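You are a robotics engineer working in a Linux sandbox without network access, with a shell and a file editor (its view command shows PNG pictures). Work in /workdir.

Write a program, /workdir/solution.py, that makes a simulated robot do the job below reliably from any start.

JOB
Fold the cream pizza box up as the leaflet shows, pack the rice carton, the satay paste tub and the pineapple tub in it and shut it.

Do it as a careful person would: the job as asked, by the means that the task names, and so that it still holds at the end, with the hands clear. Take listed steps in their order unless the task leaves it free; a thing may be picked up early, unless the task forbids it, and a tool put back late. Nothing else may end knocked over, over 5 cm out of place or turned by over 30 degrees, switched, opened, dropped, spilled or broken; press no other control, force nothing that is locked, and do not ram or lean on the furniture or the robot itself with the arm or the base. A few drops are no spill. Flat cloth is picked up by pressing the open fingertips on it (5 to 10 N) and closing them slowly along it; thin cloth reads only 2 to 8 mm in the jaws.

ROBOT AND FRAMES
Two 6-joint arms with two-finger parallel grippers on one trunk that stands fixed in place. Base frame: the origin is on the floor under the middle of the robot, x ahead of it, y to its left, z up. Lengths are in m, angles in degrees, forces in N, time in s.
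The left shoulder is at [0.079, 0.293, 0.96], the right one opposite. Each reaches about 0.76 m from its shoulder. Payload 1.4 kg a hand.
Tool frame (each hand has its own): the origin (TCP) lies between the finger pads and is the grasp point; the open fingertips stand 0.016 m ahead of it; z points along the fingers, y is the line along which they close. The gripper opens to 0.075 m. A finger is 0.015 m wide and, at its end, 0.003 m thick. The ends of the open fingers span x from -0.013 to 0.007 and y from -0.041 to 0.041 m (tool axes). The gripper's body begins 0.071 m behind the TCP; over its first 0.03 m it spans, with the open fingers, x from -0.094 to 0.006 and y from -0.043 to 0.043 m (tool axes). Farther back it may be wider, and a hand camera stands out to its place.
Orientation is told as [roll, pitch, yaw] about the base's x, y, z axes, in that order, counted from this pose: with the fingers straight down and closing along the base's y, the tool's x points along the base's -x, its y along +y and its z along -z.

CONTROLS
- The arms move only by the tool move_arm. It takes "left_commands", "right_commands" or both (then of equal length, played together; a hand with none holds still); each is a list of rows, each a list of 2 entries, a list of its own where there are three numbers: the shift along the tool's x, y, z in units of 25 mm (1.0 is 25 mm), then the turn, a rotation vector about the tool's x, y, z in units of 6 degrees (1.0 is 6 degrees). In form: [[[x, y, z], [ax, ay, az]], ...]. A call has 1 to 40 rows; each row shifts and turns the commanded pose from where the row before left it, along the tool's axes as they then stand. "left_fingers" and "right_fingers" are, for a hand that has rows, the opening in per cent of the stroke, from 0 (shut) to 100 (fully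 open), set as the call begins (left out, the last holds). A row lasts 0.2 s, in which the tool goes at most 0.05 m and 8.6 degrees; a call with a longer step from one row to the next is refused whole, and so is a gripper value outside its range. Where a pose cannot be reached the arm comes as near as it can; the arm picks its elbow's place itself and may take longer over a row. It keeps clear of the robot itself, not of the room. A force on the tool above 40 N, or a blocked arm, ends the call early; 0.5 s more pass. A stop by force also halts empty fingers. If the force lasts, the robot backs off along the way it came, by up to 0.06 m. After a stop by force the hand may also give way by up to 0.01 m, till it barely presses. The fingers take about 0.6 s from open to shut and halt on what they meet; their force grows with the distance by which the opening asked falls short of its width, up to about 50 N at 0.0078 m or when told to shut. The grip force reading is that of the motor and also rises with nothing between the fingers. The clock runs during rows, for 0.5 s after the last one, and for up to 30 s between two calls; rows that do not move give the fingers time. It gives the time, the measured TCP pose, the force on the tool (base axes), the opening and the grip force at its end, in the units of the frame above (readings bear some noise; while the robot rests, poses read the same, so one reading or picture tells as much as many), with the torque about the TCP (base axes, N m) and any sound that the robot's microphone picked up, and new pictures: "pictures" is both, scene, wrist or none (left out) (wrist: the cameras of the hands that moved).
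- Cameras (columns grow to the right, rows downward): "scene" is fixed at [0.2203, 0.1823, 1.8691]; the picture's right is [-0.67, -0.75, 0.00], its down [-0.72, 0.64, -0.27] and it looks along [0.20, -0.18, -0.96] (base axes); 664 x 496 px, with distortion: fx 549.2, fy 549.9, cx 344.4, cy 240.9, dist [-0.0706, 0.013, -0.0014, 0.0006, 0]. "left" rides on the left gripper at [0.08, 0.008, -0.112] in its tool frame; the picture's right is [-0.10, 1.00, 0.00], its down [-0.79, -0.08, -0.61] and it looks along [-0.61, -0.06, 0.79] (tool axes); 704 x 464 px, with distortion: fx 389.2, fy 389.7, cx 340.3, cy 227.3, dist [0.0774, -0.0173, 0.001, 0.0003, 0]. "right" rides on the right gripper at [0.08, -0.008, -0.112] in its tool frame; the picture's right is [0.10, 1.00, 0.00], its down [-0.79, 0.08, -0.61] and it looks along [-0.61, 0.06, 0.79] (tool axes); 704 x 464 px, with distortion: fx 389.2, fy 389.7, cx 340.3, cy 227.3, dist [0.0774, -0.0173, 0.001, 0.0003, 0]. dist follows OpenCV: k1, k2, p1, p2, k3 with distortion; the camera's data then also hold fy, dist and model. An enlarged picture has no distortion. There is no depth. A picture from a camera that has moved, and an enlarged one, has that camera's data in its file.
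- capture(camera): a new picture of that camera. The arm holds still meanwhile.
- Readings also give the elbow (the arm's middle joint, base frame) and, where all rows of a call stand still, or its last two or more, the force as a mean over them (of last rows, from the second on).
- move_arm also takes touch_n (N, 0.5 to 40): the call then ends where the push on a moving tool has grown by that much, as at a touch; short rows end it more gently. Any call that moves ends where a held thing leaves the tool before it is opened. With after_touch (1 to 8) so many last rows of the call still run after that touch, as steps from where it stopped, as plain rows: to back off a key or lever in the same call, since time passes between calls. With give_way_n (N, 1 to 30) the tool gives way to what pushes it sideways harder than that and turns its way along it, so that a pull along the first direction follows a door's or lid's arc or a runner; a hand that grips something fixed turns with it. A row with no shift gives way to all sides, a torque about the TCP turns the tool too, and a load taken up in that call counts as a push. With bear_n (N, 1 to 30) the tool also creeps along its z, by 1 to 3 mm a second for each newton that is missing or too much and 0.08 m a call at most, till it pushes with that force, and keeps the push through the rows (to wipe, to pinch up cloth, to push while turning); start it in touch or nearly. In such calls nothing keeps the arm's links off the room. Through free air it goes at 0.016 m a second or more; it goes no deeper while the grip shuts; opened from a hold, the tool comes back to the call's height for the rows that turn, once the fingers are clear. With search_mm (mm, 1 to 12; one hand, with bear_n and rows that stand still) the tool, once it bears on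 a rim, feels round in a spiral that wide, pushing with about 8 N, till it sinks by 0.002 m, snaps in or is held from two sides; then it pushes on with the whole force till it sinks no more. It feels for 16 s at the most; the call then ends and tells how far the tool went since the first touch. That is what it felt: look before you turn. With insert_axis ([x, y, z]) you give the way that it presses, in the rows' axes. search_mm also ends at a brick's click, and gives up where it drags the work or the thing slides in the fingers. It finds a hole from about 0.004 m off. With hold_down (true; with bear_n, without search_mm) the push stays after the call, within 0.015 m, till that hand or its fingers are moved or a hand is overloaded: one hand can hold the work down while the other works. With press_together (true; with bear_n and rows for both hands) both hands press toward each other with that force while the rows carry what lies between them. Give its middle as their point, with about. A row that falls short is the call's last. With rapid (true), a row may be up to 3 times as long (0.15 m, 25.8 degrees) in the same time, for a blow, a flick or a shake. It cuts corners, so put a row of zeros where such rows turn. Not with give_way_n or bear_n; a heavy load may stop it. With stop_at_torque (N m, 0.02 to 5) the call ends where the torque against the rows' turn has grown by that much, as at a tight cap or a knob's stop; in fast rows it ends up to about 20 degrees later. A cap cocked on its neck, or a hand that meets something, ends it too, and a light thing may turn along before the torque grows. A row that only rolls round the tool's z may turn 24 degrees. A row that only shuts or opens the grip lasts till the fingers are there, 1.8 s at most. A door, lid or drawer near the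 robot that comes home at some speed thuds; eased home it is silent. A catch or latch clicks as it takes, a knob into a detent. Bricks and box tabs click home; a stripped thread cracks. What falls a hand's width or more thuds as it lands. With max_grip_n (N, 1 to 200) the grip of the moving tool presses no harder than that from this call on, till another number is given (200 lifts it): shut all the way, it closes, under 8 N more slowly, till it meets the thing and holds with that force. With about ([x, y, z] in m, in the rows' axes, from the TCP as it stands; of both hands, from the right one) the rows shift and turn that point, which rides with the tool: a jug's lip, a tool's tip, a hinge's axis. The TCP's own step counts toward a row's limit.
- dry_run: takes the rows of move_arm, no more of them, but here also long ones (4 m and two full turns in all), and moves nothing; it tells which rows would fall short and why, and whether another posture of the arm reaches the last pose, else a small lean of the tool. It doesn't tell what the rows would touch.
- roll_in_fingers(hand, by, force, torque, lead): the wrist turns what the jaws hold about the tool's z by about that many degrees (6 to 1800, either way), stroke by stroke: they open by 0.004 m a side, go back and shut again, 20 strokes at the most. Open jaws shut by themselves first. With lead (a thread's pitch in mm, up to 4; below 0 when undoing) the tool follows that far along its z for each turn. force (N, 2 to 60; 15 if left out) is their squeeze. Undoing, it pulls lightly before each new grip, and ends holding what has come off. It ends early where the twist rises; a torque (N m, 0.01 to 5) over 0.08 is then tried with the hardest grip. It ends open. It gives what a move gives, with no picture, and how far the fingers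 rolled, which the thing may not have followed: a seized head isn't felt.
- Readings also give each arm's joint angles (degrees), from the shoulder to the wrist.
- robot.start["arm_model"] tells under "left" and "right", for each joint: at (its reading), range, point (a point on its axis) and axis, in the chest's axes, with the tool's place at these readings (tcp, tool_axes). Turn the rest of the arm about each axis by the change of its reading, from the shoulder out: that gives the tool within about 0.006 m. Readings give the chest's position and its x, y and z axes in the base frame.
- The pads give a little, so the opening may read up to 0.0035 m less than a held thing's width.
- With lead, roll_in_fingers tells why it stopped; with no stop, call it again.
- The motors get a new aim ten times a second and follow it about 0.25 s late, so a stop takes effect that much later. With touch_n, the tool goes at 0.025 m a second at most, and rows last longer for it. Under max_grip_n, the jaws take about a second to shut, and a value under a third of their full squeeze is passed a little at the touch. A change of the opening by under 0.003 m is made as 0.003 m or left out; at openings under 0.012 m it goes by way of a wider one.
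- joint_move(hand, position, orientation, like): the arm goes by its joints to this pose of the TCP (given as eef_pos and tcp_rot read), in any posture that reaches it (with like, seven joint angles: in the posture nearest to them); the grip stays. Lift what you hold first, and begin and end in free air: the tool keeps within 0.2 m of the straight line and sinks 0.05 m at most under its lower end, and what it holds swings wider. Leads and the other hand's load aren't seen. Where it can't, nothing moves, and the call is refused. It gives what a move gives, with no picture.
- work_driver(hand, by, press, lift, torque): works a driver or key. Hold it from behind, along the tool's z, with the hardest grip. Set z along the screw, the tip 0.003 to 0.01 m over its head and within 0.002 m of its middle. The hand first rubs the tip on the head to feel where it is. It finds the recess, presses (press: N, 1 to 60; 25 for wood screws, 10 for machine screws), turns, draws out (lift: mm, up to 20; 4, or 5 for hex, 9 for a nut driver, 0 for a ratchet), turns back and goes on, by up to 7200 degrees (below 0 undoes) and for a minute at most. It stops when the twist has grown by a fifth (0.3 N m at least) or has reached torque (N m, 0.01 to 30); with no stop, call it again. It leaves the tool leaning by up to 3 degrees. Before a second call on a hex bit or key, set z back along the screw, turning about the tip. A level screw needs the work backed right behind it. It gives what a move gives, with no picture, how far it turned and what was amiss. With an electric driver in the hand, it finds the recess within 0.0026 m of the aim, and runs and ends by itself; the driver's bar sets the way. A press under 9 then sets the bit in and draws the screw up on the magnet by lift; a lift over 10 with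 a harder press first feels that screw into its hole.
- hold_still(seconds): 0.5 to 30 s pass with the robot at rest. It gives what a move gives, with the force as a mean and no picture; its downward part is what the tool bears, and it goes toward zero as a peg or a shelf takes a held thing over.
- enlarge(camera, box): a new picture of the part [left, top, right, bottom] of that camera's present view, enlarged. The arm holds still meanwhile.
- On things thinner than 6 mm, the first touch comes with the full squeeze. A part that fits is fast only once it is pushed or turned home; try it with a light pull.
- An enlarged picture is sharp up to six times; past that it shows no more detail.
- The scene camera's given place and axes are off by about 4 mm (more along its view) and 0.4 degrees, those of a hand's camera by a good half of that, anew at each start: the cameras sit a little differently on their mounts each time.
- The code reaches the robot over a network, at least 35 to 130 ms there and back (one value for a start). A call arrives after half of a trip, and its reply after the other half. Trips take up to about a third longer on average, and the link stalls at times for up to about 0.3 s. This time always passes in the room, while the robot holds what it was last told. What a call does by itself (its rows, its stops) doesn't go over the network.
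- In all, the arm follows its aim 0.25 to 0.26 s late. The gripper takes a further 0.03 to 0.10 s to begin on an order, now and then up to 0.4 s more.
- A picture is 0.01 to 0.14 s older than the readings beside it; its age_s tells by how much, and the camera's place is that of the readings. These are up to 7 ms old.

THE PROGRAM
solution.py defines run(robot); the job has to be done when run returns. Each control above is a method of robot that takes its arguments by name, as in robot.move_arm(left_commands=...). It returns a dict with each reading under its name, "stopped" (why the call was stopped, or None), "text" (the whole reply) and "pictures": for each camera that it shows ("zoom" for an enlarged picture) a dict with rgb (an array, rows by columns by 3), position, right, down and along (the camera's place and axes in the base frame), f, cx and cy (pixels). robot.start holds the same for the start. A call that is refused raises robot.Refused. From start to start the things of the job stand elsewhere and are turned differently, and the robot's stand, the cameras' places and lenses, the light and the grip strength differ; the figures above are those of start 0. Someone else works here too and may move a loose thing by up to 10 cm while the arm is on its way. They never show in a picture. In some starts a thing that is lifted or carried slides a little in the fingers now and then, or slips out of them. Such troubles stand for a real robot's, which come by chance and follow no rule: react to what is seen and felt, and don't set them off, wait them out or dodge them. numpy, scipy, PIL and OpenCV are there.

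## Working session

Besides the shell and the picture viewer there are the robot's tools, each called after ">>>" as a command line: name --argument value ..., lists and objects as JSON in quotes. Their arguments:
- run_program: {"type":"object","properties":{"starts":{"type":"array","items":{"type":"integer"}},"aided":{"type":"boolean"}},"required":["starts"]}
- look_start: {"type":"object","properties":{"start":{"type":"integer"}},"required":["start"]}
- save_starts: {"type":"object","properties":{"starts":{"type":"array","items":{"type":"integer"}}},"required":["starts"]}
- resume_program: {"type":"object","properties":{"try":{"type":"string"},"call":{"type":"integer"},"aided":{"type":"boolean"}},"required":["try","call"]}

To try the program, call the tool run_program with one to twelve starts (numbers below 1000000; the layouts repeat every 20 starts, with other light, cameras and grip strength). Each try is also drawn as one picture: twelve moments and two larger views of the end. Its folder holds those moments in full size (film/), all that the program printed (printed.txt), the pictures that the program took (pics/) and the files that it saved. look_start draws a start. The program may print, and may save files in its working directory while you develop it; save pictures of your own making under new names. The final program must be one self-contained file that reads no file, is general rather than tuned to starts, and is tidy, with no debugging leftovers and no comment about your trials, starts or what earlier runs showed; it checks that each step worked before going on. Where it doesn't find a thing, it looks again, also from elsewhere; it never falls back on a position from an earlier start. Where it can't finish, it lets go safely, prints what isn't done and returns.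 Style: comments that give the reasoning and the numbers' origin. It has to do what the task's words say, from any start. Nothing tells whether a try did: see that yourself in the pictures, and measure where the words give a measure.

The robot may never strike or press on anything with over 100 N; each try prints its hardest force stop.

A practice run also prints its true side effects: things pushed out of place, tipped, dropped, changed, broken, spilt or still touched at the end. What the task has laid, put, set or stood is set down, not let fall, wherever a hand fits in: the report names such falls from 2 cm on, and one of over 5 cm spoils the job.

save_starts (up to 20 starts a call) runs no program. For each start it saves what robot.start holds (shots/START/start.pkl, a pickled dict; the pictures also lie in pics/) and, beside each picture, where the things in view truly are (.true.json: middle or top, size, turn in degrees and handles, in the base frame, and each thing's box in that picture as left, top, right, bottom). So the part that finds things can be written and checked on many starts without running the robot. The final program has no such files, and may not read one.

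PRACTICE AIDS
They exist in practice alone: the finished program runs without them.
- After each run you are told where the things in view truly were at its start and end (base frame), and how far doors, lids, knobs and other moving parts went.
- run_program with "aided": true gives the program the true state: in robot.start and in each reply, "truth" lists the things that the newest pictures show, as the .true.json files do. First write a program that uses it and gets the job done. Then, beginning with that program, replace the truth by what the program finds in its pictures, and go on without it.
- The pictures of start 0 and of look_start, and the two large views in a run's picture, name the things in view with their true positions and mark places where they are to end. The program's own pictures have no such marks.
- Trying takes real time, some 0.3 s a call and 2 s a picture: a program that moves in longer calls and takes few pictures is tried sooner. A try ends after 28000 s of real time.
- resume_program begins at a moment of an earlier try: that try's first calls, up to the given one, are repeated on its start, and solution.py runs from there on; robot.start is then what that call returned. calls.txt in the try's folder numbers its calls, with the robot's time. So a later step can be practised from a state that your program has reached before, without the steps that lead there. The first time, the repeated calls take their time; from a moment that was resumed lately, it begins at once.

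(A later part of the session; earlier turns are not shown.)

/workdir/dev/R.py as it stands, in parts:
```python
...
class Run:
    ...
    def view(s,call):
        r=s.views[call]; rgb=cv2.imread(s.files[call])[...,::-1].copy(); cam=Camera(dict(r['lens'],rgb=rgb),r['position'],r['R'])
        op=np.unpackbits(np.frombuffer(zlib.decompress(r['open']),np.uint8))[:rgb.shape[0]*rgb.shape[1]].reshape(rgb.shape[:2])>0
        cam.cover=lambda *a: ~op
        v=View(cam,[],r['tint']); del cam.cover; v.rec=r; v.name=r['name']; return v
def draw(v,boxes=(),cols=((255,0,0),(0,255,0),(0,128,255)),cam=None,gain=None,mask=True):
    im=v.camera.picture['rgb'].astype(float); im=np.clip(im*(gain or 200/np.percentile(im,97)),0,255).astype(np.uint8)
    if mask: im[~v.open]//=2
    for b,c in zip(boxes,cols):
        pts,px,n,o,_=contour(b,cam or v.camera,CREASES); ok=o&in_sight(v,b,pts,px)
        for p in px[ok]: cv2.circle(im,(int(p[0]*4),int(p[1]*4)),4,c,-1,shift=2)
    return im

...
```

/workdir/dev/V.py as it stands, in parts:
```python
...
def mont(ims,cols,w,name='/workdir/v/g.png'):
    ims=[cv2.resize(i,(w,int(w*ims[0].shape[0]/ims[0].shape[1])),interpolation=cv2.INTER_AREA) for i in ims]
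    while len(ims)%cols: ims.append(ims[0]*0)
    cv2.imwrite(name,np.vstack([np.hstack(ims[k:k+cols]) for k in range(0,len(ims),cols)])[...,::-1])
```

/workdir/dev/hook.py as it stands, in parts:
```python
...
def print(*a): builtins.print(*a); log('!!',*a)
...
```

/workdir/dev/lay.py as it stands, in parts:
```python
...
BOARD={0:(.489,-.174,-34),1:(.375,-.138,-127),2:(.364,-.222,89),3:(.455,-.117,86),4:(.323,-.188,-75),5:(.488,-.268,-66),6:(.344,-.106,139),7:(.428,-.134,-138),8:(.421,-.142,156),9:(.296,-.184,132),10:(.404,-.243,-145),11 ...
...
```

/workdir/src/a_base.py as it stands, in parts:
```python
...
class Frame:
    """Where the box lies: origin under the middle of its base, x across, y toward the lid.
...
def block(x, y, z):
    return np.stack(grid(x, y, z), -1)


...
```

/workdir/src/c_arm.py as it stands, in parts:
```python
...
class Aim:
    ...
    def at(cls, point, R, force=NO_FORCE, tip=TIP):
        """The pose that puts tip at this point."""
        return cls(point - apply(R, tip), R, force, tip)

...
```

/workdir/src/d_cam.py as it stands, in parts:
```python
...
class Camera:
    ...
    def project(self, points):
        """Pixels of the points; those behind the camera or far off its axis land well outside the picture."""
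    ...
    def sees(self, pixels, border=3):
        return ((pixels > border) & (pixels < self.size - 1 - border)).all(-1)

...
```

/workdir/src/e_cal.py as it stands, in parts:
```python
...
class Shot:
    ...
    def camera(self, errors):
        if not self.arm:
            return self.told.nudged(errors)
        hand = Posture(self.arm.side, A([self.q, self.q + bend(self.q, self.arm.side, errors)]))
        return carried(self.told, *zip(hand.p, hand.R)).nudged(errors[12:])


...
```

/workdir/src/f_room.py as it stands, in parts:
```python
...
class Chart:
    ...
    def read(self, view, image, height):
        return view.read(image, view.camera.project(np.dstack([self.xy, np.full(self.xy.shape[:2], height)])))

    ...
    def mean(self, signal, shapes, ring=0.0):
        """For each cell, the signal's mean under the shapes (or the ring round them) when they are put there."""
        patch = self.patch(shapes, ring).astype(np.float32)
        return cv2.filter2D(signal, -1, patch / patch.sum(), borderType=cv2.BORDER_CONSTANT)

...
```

```bash
cd /workdir; cat src/d_cam.py; cat dev/R.py
```

```text
# ----------------------------------------------------------------------------------------------------- cameras

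class Camera:
    """A lens and its pose; the columns of R are the picture's right, down and line of sight."""

    def __init__(self, picture, position, R):
        self.picture, self.position, self.R = picture, position, R
        self.size = A(picture['rgb'].shape[1::-1])

    @classmethod
    def told(cls, picture):
        R = Rotation.from_matrix(A([picture['right'], picture['down'], picture['along']]).T).as_matrix()
        return cls(picture, A(picture['position'], float), R)

    def nudged(self, by):
        """Shifted (mm) and turned (degrees) in its own axes."""
        return Camera(self.picture, self.position + self.R @ by[:3] / 1000, self.R @ turn(by[3:]))

    def project(self, points):
        """Pixels of the points; those behind the camera or far off its axis land well outside the picture."""
        v, lens = (points - self.position) @ self.R, self.picture
        z = np.maximum(v[..., 2], 0.5 * np.hypot(v[..., 0], v[..., 1]) + 1e-6)
        x, y = v[..., 0] / z, v[..., 1] / z
        k1, k2, p1, p2, _ = lens.get('dist', np.zeros(5))
        r = x * x + y * y
        gain = 1 + k1 * r + k2 * r * r
        x, y = x * gain + 2 * p1 * x * y + p2 * (r + 2 * x * x), y * gain + p1 * (r + 2 * y * y) + 2 * p2 * x * y
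        return np.stack([lens['f'] * x + lens['cx'], lens.get('fy', lens['f']) * y + lens['cy']], -1)

    def sees(self, pixels, border=3):
        return ((pixels > border) & (pixels < self.size - 1 - border)).all(-1)

    def cover(self, solids, grow):
        """Mask of what these convex solids hide."""
        mask = np.zeros(self.size[::-1], np.uint8)
        for corners in solids:
            corners = corners[(corners - self.position) @ self.R[:, 2] > 0.01]
            if len(corners) > 2:
                cv2.fillConvexPoly(mask, cv2.convexHull(self.project(corners).astype(np.int32)), 1)
        return cv2.dilate(mask, np.ones((2 * grow + 1,) * 2, np.uint8)) > 0


def hand_solids(p, R, gap, parts=1):
    """Corner points of both fingers with their carriages, of the rail, and of the first parts of the palm."""
    finger = np.vstack([FINGER, block((-96, 13), (0, 31), (-45, -68))]) / 1000 + Y * gap / 2
    palm = [block((-94, 10), (-50, 50), (-66, -90))] + PALM[1:parts]
    return [p + v @ R.T for v in [finger, finger * [1, -1, 1]] + [v / 1000 for v in palm]]


TRUNK = block((-0.1, 0.165), (-0.45, 0.45), (0.8, 0.865))     # the plate that the arms stand on

# Hues as log(red/green), log(blue/green), counted from the table's own, which takes out a camera's colour cast.
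CARD_HUE, BOARD_HUE, LABEL_HUE = (0.24, -0.03), (0.43, -0.24), (0.18, 0.08)


class View:
    """A picture, sorted into table, card and the rest. solids is what of the robot may be in the way."""

    def __init__(self, camera, solids, tint=None):
        self.camera, self.open = camera, ~camera.cover(solids, 6)
        rgb = cv2.GaussianBlur(camera.picture['rgb'].astype(np.float32), (0, 0), 0.8) + 2
        hue = np.log(rgb[..., ::2] / rgb[..., 1:2])
        lit = self.open & (rgb[..., 1] > 22) & (rgb.max(-1) < 254)
        if tint is None:            # the table is the greenest large surface
            green = hue[lit & (abs(hue + 0.17) < 0.19).all(-1)]
            tint = np.median(green[green[:, 0] <= np.percentile(green[:, 0], 25)], 0) if len(green) else A([-.14, -.18])
        like = hue[lit & (abs(hue - tint) < 0.06).all(-1)]
        self.tint = np.median(like, 0) if len(like) > 5000 else tint
        self.hue, self.light = hue - self.tint, np.log(rgb[..., 1])
        red, blue = np.moveaxis(self.hue, -1, 0)
        self.table = lit & (abs(red) < 0.11) & (abs(blue) < 0.14)
        self.card = lit & (red > 0.15) & (red < 0.38) & (blue < 0.02) & (blue > -0.25)
        # Red beyond the table's share is nil on the table, sunlit or shaded, and mixes linearly across an edge.
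        beyond = (rgb[..., 0] * np.exp(-self.tint[0]) - rgb[..., 1]) / np.expm1(CARD_HUE[0])
        self.rise = self._slope(beyond) / cv2.GaussianBlur(rgb[..., 1], (0, 0), 5)[..., None]
        self.shade = self._slope(self.light)

    @staticmethod
    def _slope(image):
        return np.stack([cv2.Sobel(image.astype(np.float32), cv2.CV_32F, *d, scale=1 / 8) for d in ((1, 0), (0, 1))], -1)

    def like(self, hue, within):
        return self.open & (norm(self.hue - hue) < within)

    def read(self, image, pixels):
        """The image at these pixels; nil outside it."""
        flat = pixels.reshape(-1, 2).astype(np.float32)
        flat = np.resize(flat, (len(flat) // 1000 + 1, 1000, 2))
        values = cv2.remap(image.astype(np.float32, copy=False), flat, None, cv2.INTER_LINEAR)
        return values.reshape(-1, *image.shape[2:])[:pixels.size // 2].reshape(pixels.shape[:-1] + image.shape[2:])

    def edge(self, pixels, normals):
        """How clearly card ends at these pixels against the table, and how clearly the shade changes there."""
        against_table = -dot(self.read(self.rise, pixels), normals) * self.read(self.table, pixels + 4 * normals)
        return np.maximum(against_table, 0) / 0.12, abs(dot(self.read(self.shade, pixels), normals)) / 0.07


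def contour(box, camera, names):
    """The named panels' edges as this camera sees them: points, pixels, outward normals in the picture, whether
    each is an outline (a crease is one only where both its panels lie to the same side), and its panel."""
    parts = []
    for name in names:
        flat, inward, crease = EDGES[name]
        (R, o), parent = box.placed(name), box.placed(PANELS[name].parent)[0]
        points = o[..., None, :] + flat @ np.swapaxes(R, -1, -2) / 1000
        own, beside = inward @ np.swapaxes(R, -1, -2), -inward @ np.swapaxes(parent, -1, -2)
        face, sight = R[..., None, :, 2], unit(points - camera.position)
        out = unit(np.cross(np.cross(own, face), sight))
        out *= -col(np.sign(dot(out, own)))
        outline = ~crease | (dot(out, beside) < -0.15)
        # A cut face that looks up is lit and counts as card; one that looks sideways is nearly black and does not.
        counted = np.where(dot(own, sight) > 0, np.clip(0.25 - own[..., 2], 0, 1), 1)
        points = points + np.where(col(crease), out, face * col(np.sign(dot(out, face)) * (2 * counted - 1))) * CARD / 2000
        parts.append(np.broadcast_arrays(points, out, col(outline), col([CREASES.index(name)] * len(flat))))
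    shape = np.broadcast_shapes(*(p[0].shape[:-2] for p in parts))
    points, out, outline, panel = (np.concatenate([np.broadcast_to(v, shape + v.shape[-2:]) for v in column], -2)
                                   for column in zip(*parts))
    pixels = camera.project(points)
    return points, pixels, unit(camera.project(points + out / 1000) - pixels + 1e-9), outline[..., 0], panel[..., 0]


def in_sight(view, box, points, pixels, names=PANELS):
    seen = view.camera.sees(pixels, 6) & (view.read(view.open, pixels) > 0.5) & (points[..., 2] > TABLE - 0.003)
    seen[seen] = ~box.hides(view.camera.position, points[seen], names)
    return seen


def support(views, box, names, still):
    """How well the pictures bear out the named panels: about 1 for each edge point that is where the box has it,
    below 0 where there is no edge or bare table; still is the box whose other panels may hide them. Also
    returns how many points were in sight."""
    score = count = 0
    for view in views:
        points, pixels, normals, outline, _ = contour(box, view.camera, names)
        seen = outline & in_sight(view, still, points, pixels, [n for n in PANELS if box is still or n not in names])
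        colour, shade = view.edge(pixels, normals)
        bare = view.read(view.table, pixels - 3 * normals) * view.read(view.table, pixels - normals)
        found = np.maximum(np.minimum(colour, 1), 0.8 * np.minimum(shade, 1) * (1 - bare))
        score, count = score + (seen * (found - 0.35 - 0.5 * bare)).sum(-1), count + seen.sum(-1)
    return score, count


def scan(views, box, ranges):
    """Tries all angles of one crease, or of a few in a row, within the ranges given, and keeps the best."""
    names = family(next(iter(ranges)))
    values = []
    for name, (low, high) in ranges.items():        # steps that move the farthest edge by 2.5 mm
        panel = PANELS[name]
        lever = max(norm(np.cross(PANELS[n].points - panel.pivot, panel.axis)).max() for n in family(name))
        values.append(steps(low, high, np.degrees(2.5 / lever)))
    tried = dict(zip(ranges, grid(*values)))
    score = np.concatenate([support(views, box.bent({n: v[i:i + 200] for n, v in tried.items()}), names, box)[0]
                            for i in range(0, len(tried[names[0]]), 200)])
    return box.bent({name: v[score.argmax()] for name, v in tried.items()})


def refine(views, box, free, place, slack, reaches=(5, 3, 2, 2), shades=True):
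    """Gauss-Newton fit of the box's edges to the pictures'.

    free: the creases that may turn, with the spread (degrees) of their prior; place: that of x, y, yaw and tilt;
    slack: that of each camera's pose (mm, degrees). reaches: how far (pixels) edges are sought, round by round.
    Returns the box, the cameras, the number of edge points that fit, and the information matrix.
    """
    spread = np.r_[list(free.values()), place, np.tile(np.repeat(slack, 3), len(views))] + 1e-9
    first, n, x = box, len(free), np.zeros(len(spread))
    cameras = [view.camera for view in views]
    for reach in reaches:
        rows, misses = [], []
        for k, (view, camera) in enumerate(zip(views, cameras)):
            points, pixels, normals, outline, panel = contour(box, camera, CREASES)
            seen = outline & view.camera.sees(pixels, 6) & (view.read(view.open, pixels) > 0.5)
            seen[seen] = ~box.hides(camera.position, points[seen])
            points, pixels, normals, panel = points[seen], pixels[seen], normals[seen], panel[seen]
            offsets = np.arange(-reach - 1.5, reach + 1.6, 0.5)
            colour, shade = view.edge(pixels[:, None] + normals[:, None] * col(offsets), normals[:, None])
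            strength = np.where(col(colour.max(1, initial=0) > 0.6), colour, shade * shades)
            best = (np.minimum(strength, 2 + strength / 5) * np.exp(-(offsets / (reach + 1)) ** 2)).argmax(1)
            peak = strength ** 4 * (abs(offsets - col(offsets[best])) < 1.6)
            found = strength[np.arange(len(best)), best] > 0.6
            pull = np.stack([dot(camera.project(points + d * 1e-4) - pixels, normals) for d in np.eye(3)], -1) * 1e4

            def swing(axis, through):       # pixels per degree
                return np.radians(dot(pull, np.cross(axis, points - through)))

            J = np.zeros((len(points), len(x)))
            for i, name in enumerate(free):
                J[:, i] = swing(box.along(name, PANELS[name].axis), box.at(name, PANELS[name].pivot)) * \
                    np.isin(panel, [CREASES.index(m) for m in family(name)])
            J[:, n:n + 4] = np.c_[pull[:, :2], swing(UP, box.frame.origin), swing(box.frame.ex, box.frame.at(0, -88, 0))]
            J[:, n + 4 + 6 * k:][:, :6] = -np.c_[pull @ camera.R / 1000, A([swing(a, camera.position)
                                                                           for a in camera.R.T]).T]
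            rows.append(J[found])
            misses.append(dot(peak[found], offsets) / peak[found].sum(1))
        J, miss, change = np.vstack(rows) * spread, np.concatenate(misses), np.zeros(len(x))
        for _ in range(4):      # neighbouring points err alike, so each counts as if good to 1.5 pixels only
            weight = 1 / (1 + ((miss - J @ change) / (0.3 * reach)) ** 2) / max(1.5, reach / 2) ** 2
            information = J.T @ (J * col(weight))
            change = np.linalg.solve(information + np.eye(len(x)), J.T @ (weight * miss) - x / spread)
        x = x + change * spread
        box = Box(Frame(*first.frame.place + x[n:n + 4]), first.angles).bent({m: first[m] + d for m, d in zip(free, x)})
        cameras = [view.camera.nudged(d) for view, d in zip(views, x[n + 4:].reshape(-1, 6))]
    return box, cameras, int((abs(miss - J @ change) < 1).sum()), information / np.outer(spread, spread)
# offline access to recorded runs
exec(open('/workdir/dev/V.py').read()); exec(open('/workdir/dev/lay.py').read())
import zlib
def unplain(b): return b and Box(Frame(*b[0]),b[1])
class Run:
    def __init__(s,name):
        s.dir=glob.glob(f'/workdir/runs/{name}*')[0]; s.name=s.dir.split('/')[-1]; s.recs=[]; f=open(s.dir+'/rec.pkl','rb')
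        while True:
            try: s.recs.append(pickle.load(f))
            except EOFError: break
        s.views={r['call']:r for r in s.recs if r['kind']=='view'}; s.tracks=[r for r in s.recs if r['kind']=='track']
        s.files={}
        pics=sorted((p for p in glob.glob(s.dir+'/pics/*.png') if not os.path.basename(p).startswith('000')),key=lambda p:int(os.path.basename(p).split('_')[0]))
        for p,c in zip(pics[-len(s.views):],s.views): s.files[c]=p
    def view(s,call):
        r=s.views[call]; rgb=cv2.imread(s.files[call])[...,::-1].copy(); cam=Camera(dict(r['lens'],rgb=rgb),r['position'],r['R'])
        op=np.unpackbits(np.frombuffer(zlib.decompress(r['open']),np.uint8))[:rgb.shape[0]*rgb.shape[1]].reshape(rgb.shape[:2])>0
        cam.cover=lambda *a: ~op
        v=View(cam,[],r['tint']); del cam.cover; v.rec=r; v.name=r['name']; return v
def draw(v,boxes=(),cols=((255,0,0),(0,255,0),(0,128,255)),cam=None,gain=None,mask=True):
    im=v.camera.picture['rgb'].astype(float); im=np.clip(im*(gain or 200/np.percentile(im,97)),0,255).astype(np.uint8)
    if mask: im[~v.open]//=2
    for b,c in zip(boxes,cols):
        pts,px,n,o,_=contour(b,cam or v.camera,CREASES); ok=o&in_sight(v,b,pts,px)
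        for p in px[ok]: cv2.circle(im,(int(p[0]*4),int(p[1]*4)),4,c,-1,shift=2)
    return im

import io
class Un(pickle.Unpickler):
    def persistent_load(s,i): return globals()[i[1]] if i[0]=='c' else s.robot if i[0]=='robot' else np.broadcast_to(np.uint8(0),i[1])
def state(run,call,robot=None):
    r=[x for x in run.recs if x['kind']=='state' and x['call']==call][-1]; u=Un(io.BytesIO(zlib.decompress(r['data']))); u.robot=robot; return u.load()[0]
```

```bash
cd /workdir; cat src/a_base.py src/b_box.py
```

```text
"""Folds the pizza box, packs the rice kit in it and shuts it.

The order is the leaflet's: sides, ears, front wall, inner wall, back wall and lid, wings and flap; then the three
things go in and the lid comes down. Folded card springs back, so each crease is bent well past its angle while
the other hand holds the box. Before each step the box is measured with the cameras, and the step is repeated
if the pictures afterwards show that it fell short.

Units: the base frame is in m; places on the box (its "flat" and "box" frames) are in mm; angles are in degrees.
"""
import re
from contextlib import contextmanager, suppress
from itertools import chain

import cv2
import numpy as np
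from scipy.optimize import least_squares
from scipy.sparse.csgraph import dijkstra
from scipy.spatial import ConvexHull, cKDTree
from scipy.spatial.transform import Rotation

A = np.array
X, Y, UP = np.eye(3)
TABLE = 0.74                # height of the table top, m


class Setback(Exception):
    """A step did not go as meant; it may be tried again after a new look."""


class LostHold(Setback):
    """What the fingers held has left them."""


class NoWay(Setback):
    """The arms cannot do a step where the box now lies."""


class GiveUp(Exception):
    """The job cannot be finished."""


# ---------------------------------------------------------------------------------------------------- geometry

def sind(a):
    return np.sin(np.radians(a))


def cosd(a):
    return np.cos(np.radians(a))


def dot(a, b):
    return (a * b).sum(-1)


def col(a):
    return np.asarray(a)[..., None]


def norm(v):
    return np.linalg.norm(v, axis=-1)


def unit(v):
    return v / col(norm(v))


def apply(R, v):
    return (R @ col(v))[..., 0]


def heading(a):
    """Level unit vector at this angle from x."""
    return np.stack([cosd(a), sind(a), 0 * sind(a)], -1)


def turn(axis, angle=1.0):
    """Rotation matrices about unit axes (or by rotation vectors, in degrees)."""
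    v = np.asarray(axis, float) * col(angle)
    return Rotation.from_rotvec(v.reshape(-1, 3), degrees=True).as_matrix().reshape(v.shape + (3,))


def turned(R, Q):
    """Rotation vector from R to Q, in R's axes."""
    return Rotation.from_matrix(R.T @ Q).as_rotvec(degrees=True)


def axes(z, x):
    """Tool axes with the fingers along z and the camera's side toward x."""
    z = unit(z)
    x = unit(x - z * col(dot(x, z)))
    return np.stack([x, np.cross(z + 0 * x, x), z + 0 * x], -1)


def grid(*values):
    """All combinations of the values, one array for each."""
    return [g.ravel().astype(float) for g in np.meshgrid(*values, indexing='ij')]


def steps(a, b, most):
    """From a to b in equal steps no longer than most."""
    return np.linspace(a, b, int(abs(b - a) / most) + 2)


def thinned(points, cell):
    return points[np.unique((points / cell).round().astype(int), axis=0, return_index=True)[1]]


def segment_gap(a0, a1, b0, b1):
    """Least distance between the segments a0-a1 and b0-b1."""
    u, v, r = a1 - a0, b1 - b0, a0 - b0
    uu, vv, uv, ur, vr = dot(u, u) + 1e-12, dot(v, v) + 1e-12, dot(u, v), dot(u, r), dot(v, r)
    s = np.clip((uv * vr - ur * vv) / (uu * vv - uv * uv + 1e-14), 0, 1)
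    t = np.clip((uv * s + vr) / vv, 0, 1)
    s = np.clip((uv * t - ur) / uu, 0, 1)
    return norm(r + u * col(s) - v * col(t))


class Frame:
    """Where the box lies: origin under the middle of its base, x across, y toward the lid.

    With a tilt it stands on the foot of its front wall, the back raised; x and y still name the untilted place.
    Arrays stand for many places at once.
    """

    def __init__(self, x, y, yaw, tilt=0.0):
        self.place = A(np.broadcast_arrays(x, y, yaw, tilt), float)
        level = turn(UP, yaw)
        self.R = level @ turn(X, tilt)
        self.origin = col(x) * X + col(y) * Y + TABLE * UP + (level - self.R) @ A([0, -0.088, 0])
        self.ex, self.ey, self.ez = np.moveaxis(self.R, -1, 0)

    def at(self, *mm):
        """Base frame point(s) for box coordinates: at(x, y, z) or at(array)."""
        return self.origin + apply(self.R, A(mm if len(mm) > 1 else mm[0], float)) / 1000

    def local(self, p):
        return (p - self.origin) @ self.R * 1000

    def moved(self, dx=0.0, dy=0.0, dyaw=0.0):
        return Frame(*(self.place + [dx, dy, dyaw, 0]))


# -------------------------------------------------------------------------------------------------- kinematics
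# Closed-form model of the arms, with the lengths that robot.start["arm_model"] gives. It is needed to weigh
# thousands of hand postures at once, and to turn a wanted force into a command.

SIDE = {'left': 1, 'right': -1}
UPPER_ARM, FOREARM, WRIST, HAND, HAND_OFFSET, ELBOW_KINK = 0.264, 0.2522, 0.074, 0.1665, 0.0437, 13.76
Q_MIN, Q_MAX = A([-148, -88, 2, -88, 2, -118]), A([173, 118, 175, 88, 178, 118])    # 2 degrees inside the ranges
STIFFNESS = A([80, 80, 80, 10, 10, 10.])    # N m/rad by which each joint pulls toward its command
DOWN = np.diag([-1., 1, -1])                # the tool's axes at roll, pitch and yaw 0
TIP = A([0, 0, 0.016])                      # the shut fingertips in the tool frame


def shoulder(side):
    return A([0.06, 0.3 * side, 0.96])


def ik(side, p, R):
    """Joint angles for tool poses, and the margin to the nearest limit (degrees; 2.5 mm of reach count as one)."""
    x, z = R[..., 0], R[..., 2]
    w = p - HAND_OFFSET * x - HAND * z - shoulder(side)
    swing = np.degrees(np.arctan2(w[..., 1], w[..., 0]))
    out = heading(swing)
    bend = np.degrees(np.arcsin(np.clip(dot(z, np.cross(UP, out)), -1, 1)))
    pitch = np.degrees(np.arctan2(dot(z, out), -z[..., 2]))
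    ahead = col(cosd(pitch)) * out + col(sind(pitch)) * UP
    far, high = dot(w, out) - WRIST * sind(pitch) - 0.02, w[..., 2] + WRIST * cosd(pitch)
    spare = UPPER_ARM + FOREARM - np.hypot(far, high)
    span = UPPER_ARM + FOREARM - np.maximum(spare, 1e-6)
    opening = np.arccos(np.clip((UPPER_ARM ** 2 + span ** 2 - FOREARM ** 2) / (2 * UPPER_ARM * span), -1, 1))
    upper = 90 - np.degrees(np.arctan2(high, far) + opening)
    fore = np.degrees(np.arctan2(far - UPPER_ARM * sind(upper), high - UPPER_ARM * cosd(upper))) % 360 + ELBOW_KINK
    roll = np.degrees(np.arctan2(dot(np.cross(ahead, x), z), -dot(ahead, x)))
    q = np.stack([-side * swing, upper, fore - upper, 180 - pitch - fore, 90 + side * bend, side * roll], -1)
    return q, np.minimum(np.minimum(q - Q_MIN, Q_MAX - q).min(-1), spare * 400)


class Posture:
    """The links of an arm at joint angles q (any number of them): tool pose p, R, Jacobian J and link frames."""

    def __init__(self, side, q):
        out = heading(-side * q[..., 0])
        across = np.cross(UP, out)
        upper, fore, wrist = (col(sind(a)) * out + col(cosd(a)) * UP for a in
                              (q[..., 1], q[..., 1] + q[..., 2] - ELBOW_KINK, q[..., 1:4].sum(-1)))
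        j2 = shoulder(side) + 0.02 * out
        j3 = j2 + UPPER_ARM * upper
        j4 = j3 + FOREARM * fore
        j5 = j4 + WRIST * wrist
        ahead = np.cross(wrist, across)
        z = col(sind(q[..., 4])) * wrist - side * col(cosd(q[..., 4])) * across
        x = -col(cosd(q[..., 5])) * ahead + side * col(sind(q[..., 5])) * np.cross(z, ahead)
        self.p, self.R = j5 + HAND_OFFSET * x + HAND * z, axes(z, x)
        joints = ((-side * UP, shoulder(side)), (across, j2), (across, j3), (across, j4), (side * ahead, j5),
                  (-side * z, j5))
        self.J = np.stack([np.concatenate([np.cross(a, self.p - o), a + 0 * z], -1) for a, o in joints], -1)
        self.links = [(j4, fore, np.cross(across, fore)), (j5, wrist, -ahead), (j5, z, -ahead), (self.p, z, x),
                      (j3, upper, across)]

    def torques(self, force, tip):
        """Joint torques with which the tool point tip pushes with this force."""
        force = force + 0 * self.p
        wrench = np.concatenate([force, np.cross(apply(self.R, tip), force)], -1)
        return apply(np.swapaxes(self.J, -1, -2), wrench)

    def pull(self, force, tip):
        """How far the joints' commands must lie beyond this posture for that push."""
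        return np.degrees(self.torques(force, tip) / STIFFNESS)

    def capsules(self, gap):
        """End points of the capsules that stand for the arm, shape (..., capsule, 2, 3)."""
        origins = np.stack([o for o, _, _ in self.links], -2)[..., CAPSULE_LINK, :]
        frames = np.stack([axes(z, x) for _, z, x in self.links], -3)[..., CAPSULE_LINK, :, :]
        ends = CAPSULE_ENDS + (CAPSULE_JAW * gap / 2)[:, None, None] * Y
        return (ends @ np.swapaxes(frames, -1, -2) + origins[..., None, :]).astype(np.float32)


def _capsules():
    """Link, jaw, two ends and radius (mm), measured in pictures of the arm and with dry_run."""
    rows = [(4, 0, (0, 0, -264), (0, 0, 0), 38), (0, 0, (-35, -35, -250), (-15, 7, -35), 35),
            (0, 0, (0, -9, 9), (-5, 11, 7), 39), (1, 0, (-5, 21, -54), (-15, -9, -24), 28),
            (1, 0, (-72, 0, -1), (8, 0, -2), 33), (2, 0, (0, 0, 0), (0, 0, 60), 30),
            (3, 0, (-44, -44, -96), (-44, 44, -96), 3), (3, 0, (-21, 0, -134), (79, 0, -118), 6),
            (3, 0, (86, 0, -110), (97, 0, -124), 12), (3, 0, (-91, -46, -83), (-91, 46, -83), 3),
            (3, 0, (-4, -45, -77), (-4, 45, -77), 3)]
    for s in (-1, 1):
        rows += [(3, 0, (-91, 46 * s, -83), (-4, 45 * s, -77), 3), (3, s, (8, 2 * s, 18), (-3, 16 * s, -48), 2),
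                 (3, s, (-3, 4 * s, 14), (-88, 11 * s, -48), 2), (3, s, (13, 29 * s, -43), (-96, 24 * s, -53), 2),
                 (3, s, (0, 3 * s, 14), (-96, 24 * s, -53), 2), (3, s, (5, 3 * s, 14), (10, 27 * s, -45), 2)]
    link, jaw, a, b, radius = (A(c) for c in zip(*rows))
    return link, jaw, np.stack([a, b], 1) / 1000, radius / 1000


CAPSULE_LINK, CAPSULE_JAW, CAPSULE_ENDS, CAPSULE_RADIUS = _capsules()
OUTER = CAPSULE_LINK % 4 > 0                # wrist and hand: the parts that come near the table and the trunk
CAMERA = 8                                  # the capsule round the hand's camera

_COUNTS = (norm(np.diff(CAPSULE_ENDS, axis=1)[:, 0]) / np.maximum(CAPSULE_RADIUS, 0.03)).astype(int) + 2
BEAD_CAPSULE, BEAD_SHARE = np.repeat(np.arange(len(_COUNTS)), _COUNTS), np.hstack([np.linspace(0, 1, n) for n in _COUNTS])
BEAD_RADIUS = CAPSULE_RADIUS[BEAD_CAPSULE]


def beads(capsules):
    """The capsules as rows of balls, for distances to things of any shape."""
    a, b = capsules[..., BEAD_CAPSULE, 0, :], capsules[..., BEAD_CAPSULE, 1, :]
    return a + (b - a) * col(BEAD_SHARE)


def arms_gap(a, b):
    """Least distance between two arms, given as capsules."""
    d = segment_gap(a[..., :, None, 0, :], a[..., :, None, 1, :], b[..., None, :, 0, :], b[..., None, :, 1, :])
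    return (d - CAPSULE_RADIUS[:, None] - CAPSULE_RADIUS).min((-1, -2))


def body_gap(capsules):
    """Distance of wrist and hand from the trunk (its plate, the arms' feet and the mast between them), and of the
    camera from its own upper arm. At nil, move_arm would stop them."""
    x, y, z = np.moveaxis(capsules[..., OUTER, :, :], -1, 0)
    plate = np.hypot(np.maximum(x - 0.163, 0), np.maximum(z - 0.865, 0))
    foot = np.hypot(np.maximum(np.hypot(x - 0.06, abs(y) - 0.3) - 0.066, 0), np.maximum(z - 0.995, 0))
    mast = np.hypot(x + 0.04, y) - 0.04
    own = segment_gap(*(capsules[..., k, end, :] for k in (0, CAMERA) for end in (0, 1)))
    return np.minimum((np.min([plate, foot, mast], 0) - col(CAPSULE_RADIUS[OUTER])).min((-1, -2)),
                      own - CAPSULE_RADIUS[[0, CAMERA]].sum())


def block(x, y, z):
    return np.stack(grid(x, y, z), -1)


# The hand as convex pieces (tool frame, mm). A finger is a wedge that widens away from the camera's side.
FINGER = A([(6, 0, 16), (-6, 0, 16), (6, 3, 16), (-6, 3, 16), (7, 0, -52), (7, 25, -52), (-94, 0, -35),
            (-94, 0, -52), (-94, 20, -35), (-94, 25, -52)], float)
PALM = [block((-94, 6), (-43, 43), (-55, -101)), block((-76, -12), (-32, 32), (-101, -200)),
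        block((68, 102), (-22, 22), (-100, -138)), block((-20, 70), (-9, 9), (-114, -142))]
FINGER_FACES, *PALM_FACES = (np.unique(ConvexHull(v / 1000).equations.round(6), axis=0).astype(np.float32)
                             for v in [FINGER] + PALM)
HAND_CORNERS = np.vstack([block((-94,), (-24, 24), (-36,)), block((7,), (-26, 26), (-48,)),
                          block((-94, 6), (-43, 43), (-60,)), block((100,), (-21, 21), (-105, -135))]) / 1000


def hand_gap(p, R, gap, points, tip=None, spare=0.0):
    """Least distance from the hand, at each pose, to the points; those within spare of tip may touch a finger."""
    v = ((points - p[..., None, :]) @ R).astype(np.float32)

    def outside(faces, v):
        return (v @ faces[:, :3].T + faces[:, 3]).max(-1)

    mirrored = v.copy()
    mirrored[..., 1] = abs(v[..., 1]) - gap / 2
    finger = outside(FINGER_FACES, mirrored)
    if spare:
        finger = np.where(norm(v - tip[..., None, :]) < spare, 1, finger)
    return np.min([finger] + [outside(faces, v) for faces in PALM_FACES], 0).min(-1, initial=1)


# ----------------------------------------------------------------------------------------------------- the box
# The blank's die line, measured in enlarged pictures (mm, flat frame). "-" is the side at x < 0.

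CARD = 3.0                  # thickness, mm
WALL = 45.0                 # from a wall's crease to its top, mm


class Panel:
    """One flat piece of the blank: it turns about axis through pivot, and folds up for angles above 0."""

    def __init__(self, parent, pivot, axis, outline):
        self.parent, self.pivot, self.axis, self.outline = parent, A([*pivot, CARD / 2]), axis, A(outline, float)
        along = unit(np.roll(self.outline, -1, 0) - self.outline)
        self.normals = np.c_[along[:, 1], -along[:, 0]]
        self.offsets = dot(self.normals, self.outline)
        low, high = self.outline.min(0), self.outline.max(0)
        inner = np.stack(grid(*(np.arange(a + 3.5, b, 8) for a, b in zip(low, high))), -1)
        self.inner = inner[self.depth(inner) > 0]
        rim = [np.linspace(a, b, int(norm(b - a) / 4) + 1, endpoint=False)
               for a, b in zip(self.outline, np.roll(self.outline, -1, 0))]
        points = np.vstack([self.inner] + rim)
        self.points = np.c_[points, np.full(len(points), CARD / 2)]

    def depth(self, flat):
        """How far these points lie inside the outline (below 0: outside)."""
        return (self.offsets - flat[..., :2] @ self.normals.T).min(-1)


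def _panels():
    def mirrored(half):
        return half + [(-x, y) for x, y in half[::-1]]

    panels = {
        'base': Panel(None, (0, 0), X, mirrored([(81.5, -86.5), (81.5, 86.5)])),
        'front': Panel('base', (0, -86.5), -X, mirrored([(83, -131.5), (83, -92), (81.5, -86.5)])),
        'top': Panel('front', (0, -131.5), -X, mirrored([(78.7, -138.5), (78.7, -131.5)])),
        'inner': Panel('top', (0, -138.5), -X, mirrored([(75.8, -181.5), (78.7, -138.5)])),
        'back': Panel('base', (0, 86.5), X, mirrored([(81.5, 86.5), (81.5, 131.5)])),
        'lid': Panel('back', (0, 131.5), X, mirrored([(77.5, 131.5), (77.5, 294.6)])),
        'flap': Panel('lid', (0, 294.6), X, mirrored([(72, 294.6), (60.5, 331)]))}
    for s, mark in ((-1, '-'), (1, '+')):
        def sided(points):
            return [(s * x, y) for x, y in points][::s]

        panels['side' + mark] = Panel('base', (s * 81.5, 0), -s * Y, sided(
            [(81.5, -83.5), (126.3, -83.5), (126.3, 83.5), (81.5, 83.5)]))
        panels['front ear' + mark] = Panel('side' + mark, (0, -83.3), -X, sided(
            [(84.5, -142), (115, -142), (124.7, -122), (124.7, -83.5), (84.5, -83.5)]))
        panels['back ear' + mark] = Panel('side' + mark, (0, 83.3), X, sided(
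            [(84.5, 83.5), (124.7, 83.5), (124.7, 115.5), (115, 135.3), (84.5, 135.3)]))
        panels['wing' + mark] = Panel('lid', (s * 77, 0), -s * Y, sided(
            [(77, 138), (84.5, 139.3), (92, 144.3), (99, 152.5), (106.5, 164.3), (113.7, 178.7), (113.7, 273),
             (77, 286.7)]))
    return panels


PANELS = _panels()
CREASES = list(PANELS)[1:]
MARK = {-1: '-', 1: '+'}


def family(name):
    """A panel and all that hang on it."""
    return [name] + [n for child, panel in PANELS.items() if panel.parent == name for n in family(child)]


def apart_from(*names):
    return [n for n in PANELS if not any(n in family(name) for name in names)]


class Box:
    """The box at one moment: its frame and the angle of each crease."""

    def __init__(self, frame, angles=None):
        self.frame, self.angles, self._placed = frame, {**dict.fromkeys(CREASES, 0.0), **(angles or {})}, {}

    def __getitem__(self, crease):
        return self.angles[crease]

    def bent(self, angles):
        return Box(self.frame, {**self.angles, **angles})

    def put(self, frame):
        return Box(frame, self.angles)

    def placed(self, name):
        """Axes and origin of the flat frame as it rides on this panel. Angles may be arrays: many boxes at once."""
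        if name not in self._placed:
            panel = PANELS[name]
            if panel.parent:
                R, o = self.placed(panel.parent)
                Q = turn(panel.axis, self.angles[name])
                self._placed[name] = R @ Q, o + apply(R, panel.pivot - Q @ panel.pivot) / 1000
            else:
                self._placed[name] = self.frame.R, self.frame.origin
        return self._placed[name]

    def along(self, name, direction):
        return apply(self.placed(name)[0], np.asarray(direction, float))

    def at(self, name, flat):
        """Where a point of a panel is; flat z runs from 0 on the outer face to CARD on the inner one."""
        return self.placed(name)[1] + self.along(name, flat) / 1000

    def cloud(self, names=PANELS):
        return np.vstack([self.at(n, PANELS[n].points) for n in names])

    def raised(self, names=PANELS):
        """The points that stand higher than flat card: what a hand could run into."""
        points = self.cloud(names)
        return thinned(points[points[:, 2] > TABLE + 0.005], 0.005)

    def solids(self):
        return [self.at(n, np.c_[p.outline, np.full(len(p.outline), CARD / 2)]) for n, p in PANELS.items()]

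    def hides(self, eye, points, names=PANELS):
        """Whether one of these panels lies between the eye and each point; card within 2 mm of a point is its own."""
        hidden = np.zeros(points.shape[:-1], bool)
        for name in names:
            R, o = self.placed(name)
            a, b = (eye - o) @ R * 1000 - UP * CARD / 2, (points - o) @ R * 1000 - UP * CARD / 2
            behind = (a[..., 2] * b[..., 2] < 0) & (abs(b[..., 2]) > 2)
            a, b = np.broadcast_to(a, b.shape)[behind], b[behind]
            hidden[behind] |= PANELS[name].depth(a + (b - a) * col(a[:, 2] / (a[:, 2] - b[:, 2]))) > -1
        return hidden


def _edges():
    """For each panel, points 4 mm apart on its cut edges and on its own crease, the direction from each into the
    panel, and which of them are on the crease. Slits, and the inner wall's two tabs, are left out."""
    edges = {}
    for name in CREASES:
        panel, rows = PANELS[name], []
        for a, b, n in zip(panel.outline, np.roll(panel.outline, -1, 0), panel.normals):
            count = int(norm(b - a) / 4)
            for p in a + (b - a) * col((np.arange(count) + 0.5) / max(count, 1)):
                crease = norm(np.cross(A([*p, CARD / 2]) - panel.pivot, panel.axis)) < 0.6
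                slit = any(other.depth(p + n * d) > 0 for other in PANELS.values() for d in (1, 2.5, 4))
                if crease or not (slit or (p[1] < -181 and 25 < abs(p[0]) < 65)):
                    rows.append((*p, CARD / 2, *-n, 0, crease))
        edges[name] = A(rows)[:, :3], A(rows)[:, 3:6], A(rows)[:, 6] > 0
    return edges


EDGES = _edges()
```

```bash
cd /workdir; cat dev/V.py; cat dev/lay.py | head -30; cat > /tmp/b1.py <<'E'
exec(open('/workdir/dev/R.py').read())
for n in (19,9,3,2,18,11,13):
    r=Run(f'089_start{n}'); cal=[x for x in r.recs if x['kind']=='cal'][-1]
    calls=[c for c in r.views if 'find_room' in r.views[c]['tag']]
    print(n,'cal',cal['call'],calls,BOARD[n])
    for c in calls:
        v=r.view(c); F=Frame(*BOARD[n][:3]) 
        pts=F.at(block(np.arange(-65,66,10),np.arange(-115,116,10),(9,)))
        px=v.camera.project(pts); ok=v.camera.sees(px)&(v.read(v.open,px)>.5)
        h=v.read(v.hue,px[ok]); print('  ',c,v.tint.round(2),ok.mean().round(2),np.percentile(h,[25,50,75],axis=0).round(2).tolist())
E
python3 /tmp/b1.py
```

```text
import pickle,glob,time,sys,os,json
os.environ['OMP_NUM_THREADS']='1'
for _f in sorted(glob.glob('/workdir/src/[a-y]_*.py')): exec(compile(open(_f).read(),_f,'exec'))
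np.set_printoptions(precision=3,suppress=True,linewidth=220)
def mont(ims,cols,w,name='/workdir/v/g.png'):
    ims=[cv2.resize(i,(w,int(w*ims[0].shape[0]/ims[0].shape[1])),interpolation=cv2.INTER_AREA) for i in ims]
    while len(ims)%cols: ims.append(ims[0]*0)
    cv2.imwrite(name,np.vstack([np.hstack(ims[k:k+cols]) for k in range(0,len(ims),cols)])[...,::-1])
LAY={0:(.303,(.697,.247),(.762,-.175)),1:(.17,(.615,.24),(.675,-.175)),2:(.16,(.53,.21),(.575,-.206)),3:(.244,(.628,.378),(.612,-.05)),4:(.19,(.59,.28),(.531,-.131)),5:(.297,(.69,.181),(.8,-.22)),6:(.19,(.51,.26),(.516,-.175)),7:(.26,(.737,.372),(.628,-.037)),8:(.256,(.666,.287),(.644,-.137)),9:(.2,(.56,.35),(.497,-.066)),10:(.17,(.553,.325),(.544,-.097)),11:(.215,(.725,.172),(.628,-.237)),12:(.247,(.728,.194),(.678,-.228)),13:(.303,(.731,.21),(.74,-.21)),14:(.2,(.625,.21),(.61,-.206)),15:(.315,(.8,.144),(.697,-.262)),16:(.16,(.572,.397),(.556,-.034)),17:(.25,(.753,.153),(.637,-.253)),18:(.284,(.744,.319),(.697,-.106)),19:(.17,(.65,.153),(.55,-.253))}
def truth0(s):
    T={}
    for c in ('scene','left','right'):
        t=json.load(open(f'/workdir/shots/{s}/pics/000_{c}.true.json')); t=t['things'] if isinstance(t,dict) else t
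        for x in t: T[x['name']]=x
    return T
BOARD={0:(.489,-.174,-34),1:(.375,-.138,-127),2:(.364,-.222,89),3:(.455,-.117,86),4:(.323,-.188,-75),5:(.488,-.268,-66),6:(.344,-.106,139),7:(.428,-.134,-138),8:(.421,-.142,156),9:(.296,-.184,132),10:(.404,-.243,-145),11:(.379,-.275,95),12:(.52,-.186,157),13:(.476,-.233,-151),14:(.454,-.256,-99),15:(.487,-.256,-117),16:(.305,-.115,20),17:(.482,-.232,-133),18:(.576,-.072,-14),19:(.293,-.165,79)}
BLANK={0:(.525,.201,5),1:(.347,.187,35),2:(.286,.045,-3),3:(.443,.187,-1),4:(.346,.159,-24),5:(.455,.017,31),6:(.266,.206,28),7:(.481,.209,27),8:(.403,.192,30),9:(.286,.176,-17),10:(.329,.076,18),11:(.484,.032,5),12:(.405,.131,32),13:(.555,.2,17),14:(.385,.036,-4),15:(.535,.075,31),16:(.326,.243,6),17:(.419,.192,-14),18:(.477,.255,19),19:(.381,.211,-9)}
19 cal 36 [38, 40, 42, 44] (0.293, -0.165, 79)
   38 [-0.2  -0.16] 0.62 [[0.35, -0.23], [0.42, -0.2], [0.44, -0.11]]
   40 [-0.2  -0.17] 0.64 [[0.34, -0.31], [0.42, -0.25], [0.46, -0.21]]
   42 [-0.2  -0.16] 0.5 [[0.32, -0.24], [0.42, -0.2], [0.44, -0.12]]
   44 [-0.2  -0.17] 0.6 [[0.36, -0.27], [0.42, -0.24], [0.45, -0.18]]
9 cal 35 [37, 39, 41, 43] (0.296, -0.184, 132)
   37 [-0.13 -0.15] 0.62 [[0.39, -0.27], [0.41, -0.23], [0.43, -0.19]]
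   39 [-0.14 -0.15] 0.4 [[0.37, -0.25], [0.41, -0.22], [0.43, -0.16]]
   41 [-0.14 -0.15] 0.49 [[0.35, -0.25], [0.41, -0.22], [0.43, -0.19]]
   43 [-0.14 -0.15] 0.27 [[0.4, -0.27], [0.42, -0.24], [0.44, -0.16]]
3 cal 35 [37, 39, 41, 43] (0.455, -0.117, 86)
   37 [-0.18 -0.14] 1.0 [[0.2, -0.36], [0.39, -0.24], [0.43, -0.14]]
   39 [-0.17 -0.13] 0.68 [[0.19, -0.37], [0.37, -0.26], [0.41, -0.24]]
   41 [-0.17 -0.12] 0.87 [[0.19, -0.32], [0.39, -0.26], [0.42, -0.17]]
   43 [-0.17 -0.13] 0.56 [[0.13, -0.4], [0.32, -0.27], [0.41, -0.22]]
2 cal 36 [38, 40, 42, 44] (0.364, -0.222, 89)
   38 [-0.12 -0.14] 1.0 [[0.16, -0.27], [0.37, -0.24], [0.4, -0.04]]
   40 [-0.12 -0.14] 0.77 [[0.18, -0.25], [0.38, -0.23], [0.4, -0.06]]
   42 [-0.12 -0.14] 0.93 [[0.18, -0.26], [0.38, -0.23], [0.41, -0.1]]
   44 [-0.13 -0.14] 0.85 [[0.2, -0.26], [0.39, -0.24], [0.41, -0.11]]
18 cal 122 [37, 39, 41] (0.576, -0.072, -14)
   37 [-0.15 -0.13] 0.12 [[0.42, -0.24], [0.44, -0.22], [0.46, -0.2]]
   39 [-0.14 -0.13] 0.72 [[0.2, -0.29], [0.42, -0.24], [0.44, -0.19]]
   41 [-0.14 -0.13] 0.9 [[0.21, -0.39], [0.4, -0.23], [0.44, -0.18]]
11 cal 105 [37, 39] (0.379, -0.275, 95)
   37 [-0.16 -0.18] 0.59 [[0.38, -0.28], [0.42, -0.24], [0.44, -0.22]]
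   39 [-0.15 -0.17] 0.85 [[0.19, -0.28], [0.41, -0.25], [0.43, -0.19]]
13 cal 103 [37] (0.476, -0.233, -151)
   37 [-0.15 -0.21] 0.97 [[0.21, -0.37], [0.41, -0.22], [0.44, -0.17]]
```

```bash
cd /workdir; cat > /tmp/b2.py <<'E'
exec(open('/workdir/dev/R.py').read())
ims=[]
for n in (19,9,3,2):
    r=Run(f'089_start{n}')
    calls=[c for c in r.views if 'find_room' in r.views[c]['tag']]
    for c in [min(r.views)]+calls[:2]:
        v=r.view(c); ims.append(draw(v))
mont(ims,3,520)
E
python3 /tmp/b2.py; dev/lg 089_start3 | tail -12
```

```text
===== 089_start3

[35 58] calibrated 14 blank [0.437 0.184 -1.548 0.] true [0.443 0.187 -1. 0.]
[43 84] Traceback (most recent call last):    File "solution.py", line 2736, in run
    File "solution.py", line 2548, in get_bearings
    File "solution.py", line 2677, in find_room
    File "solution.py", line 1427, in find_room
    raise GiveUp('finding the ' + ' and '.join(missing))
    <run_path>.GiveUp: finding the board

[43 84] END real 107 cpu 24 mem 354 true [0.437 0.184 -1.548 0.]
```

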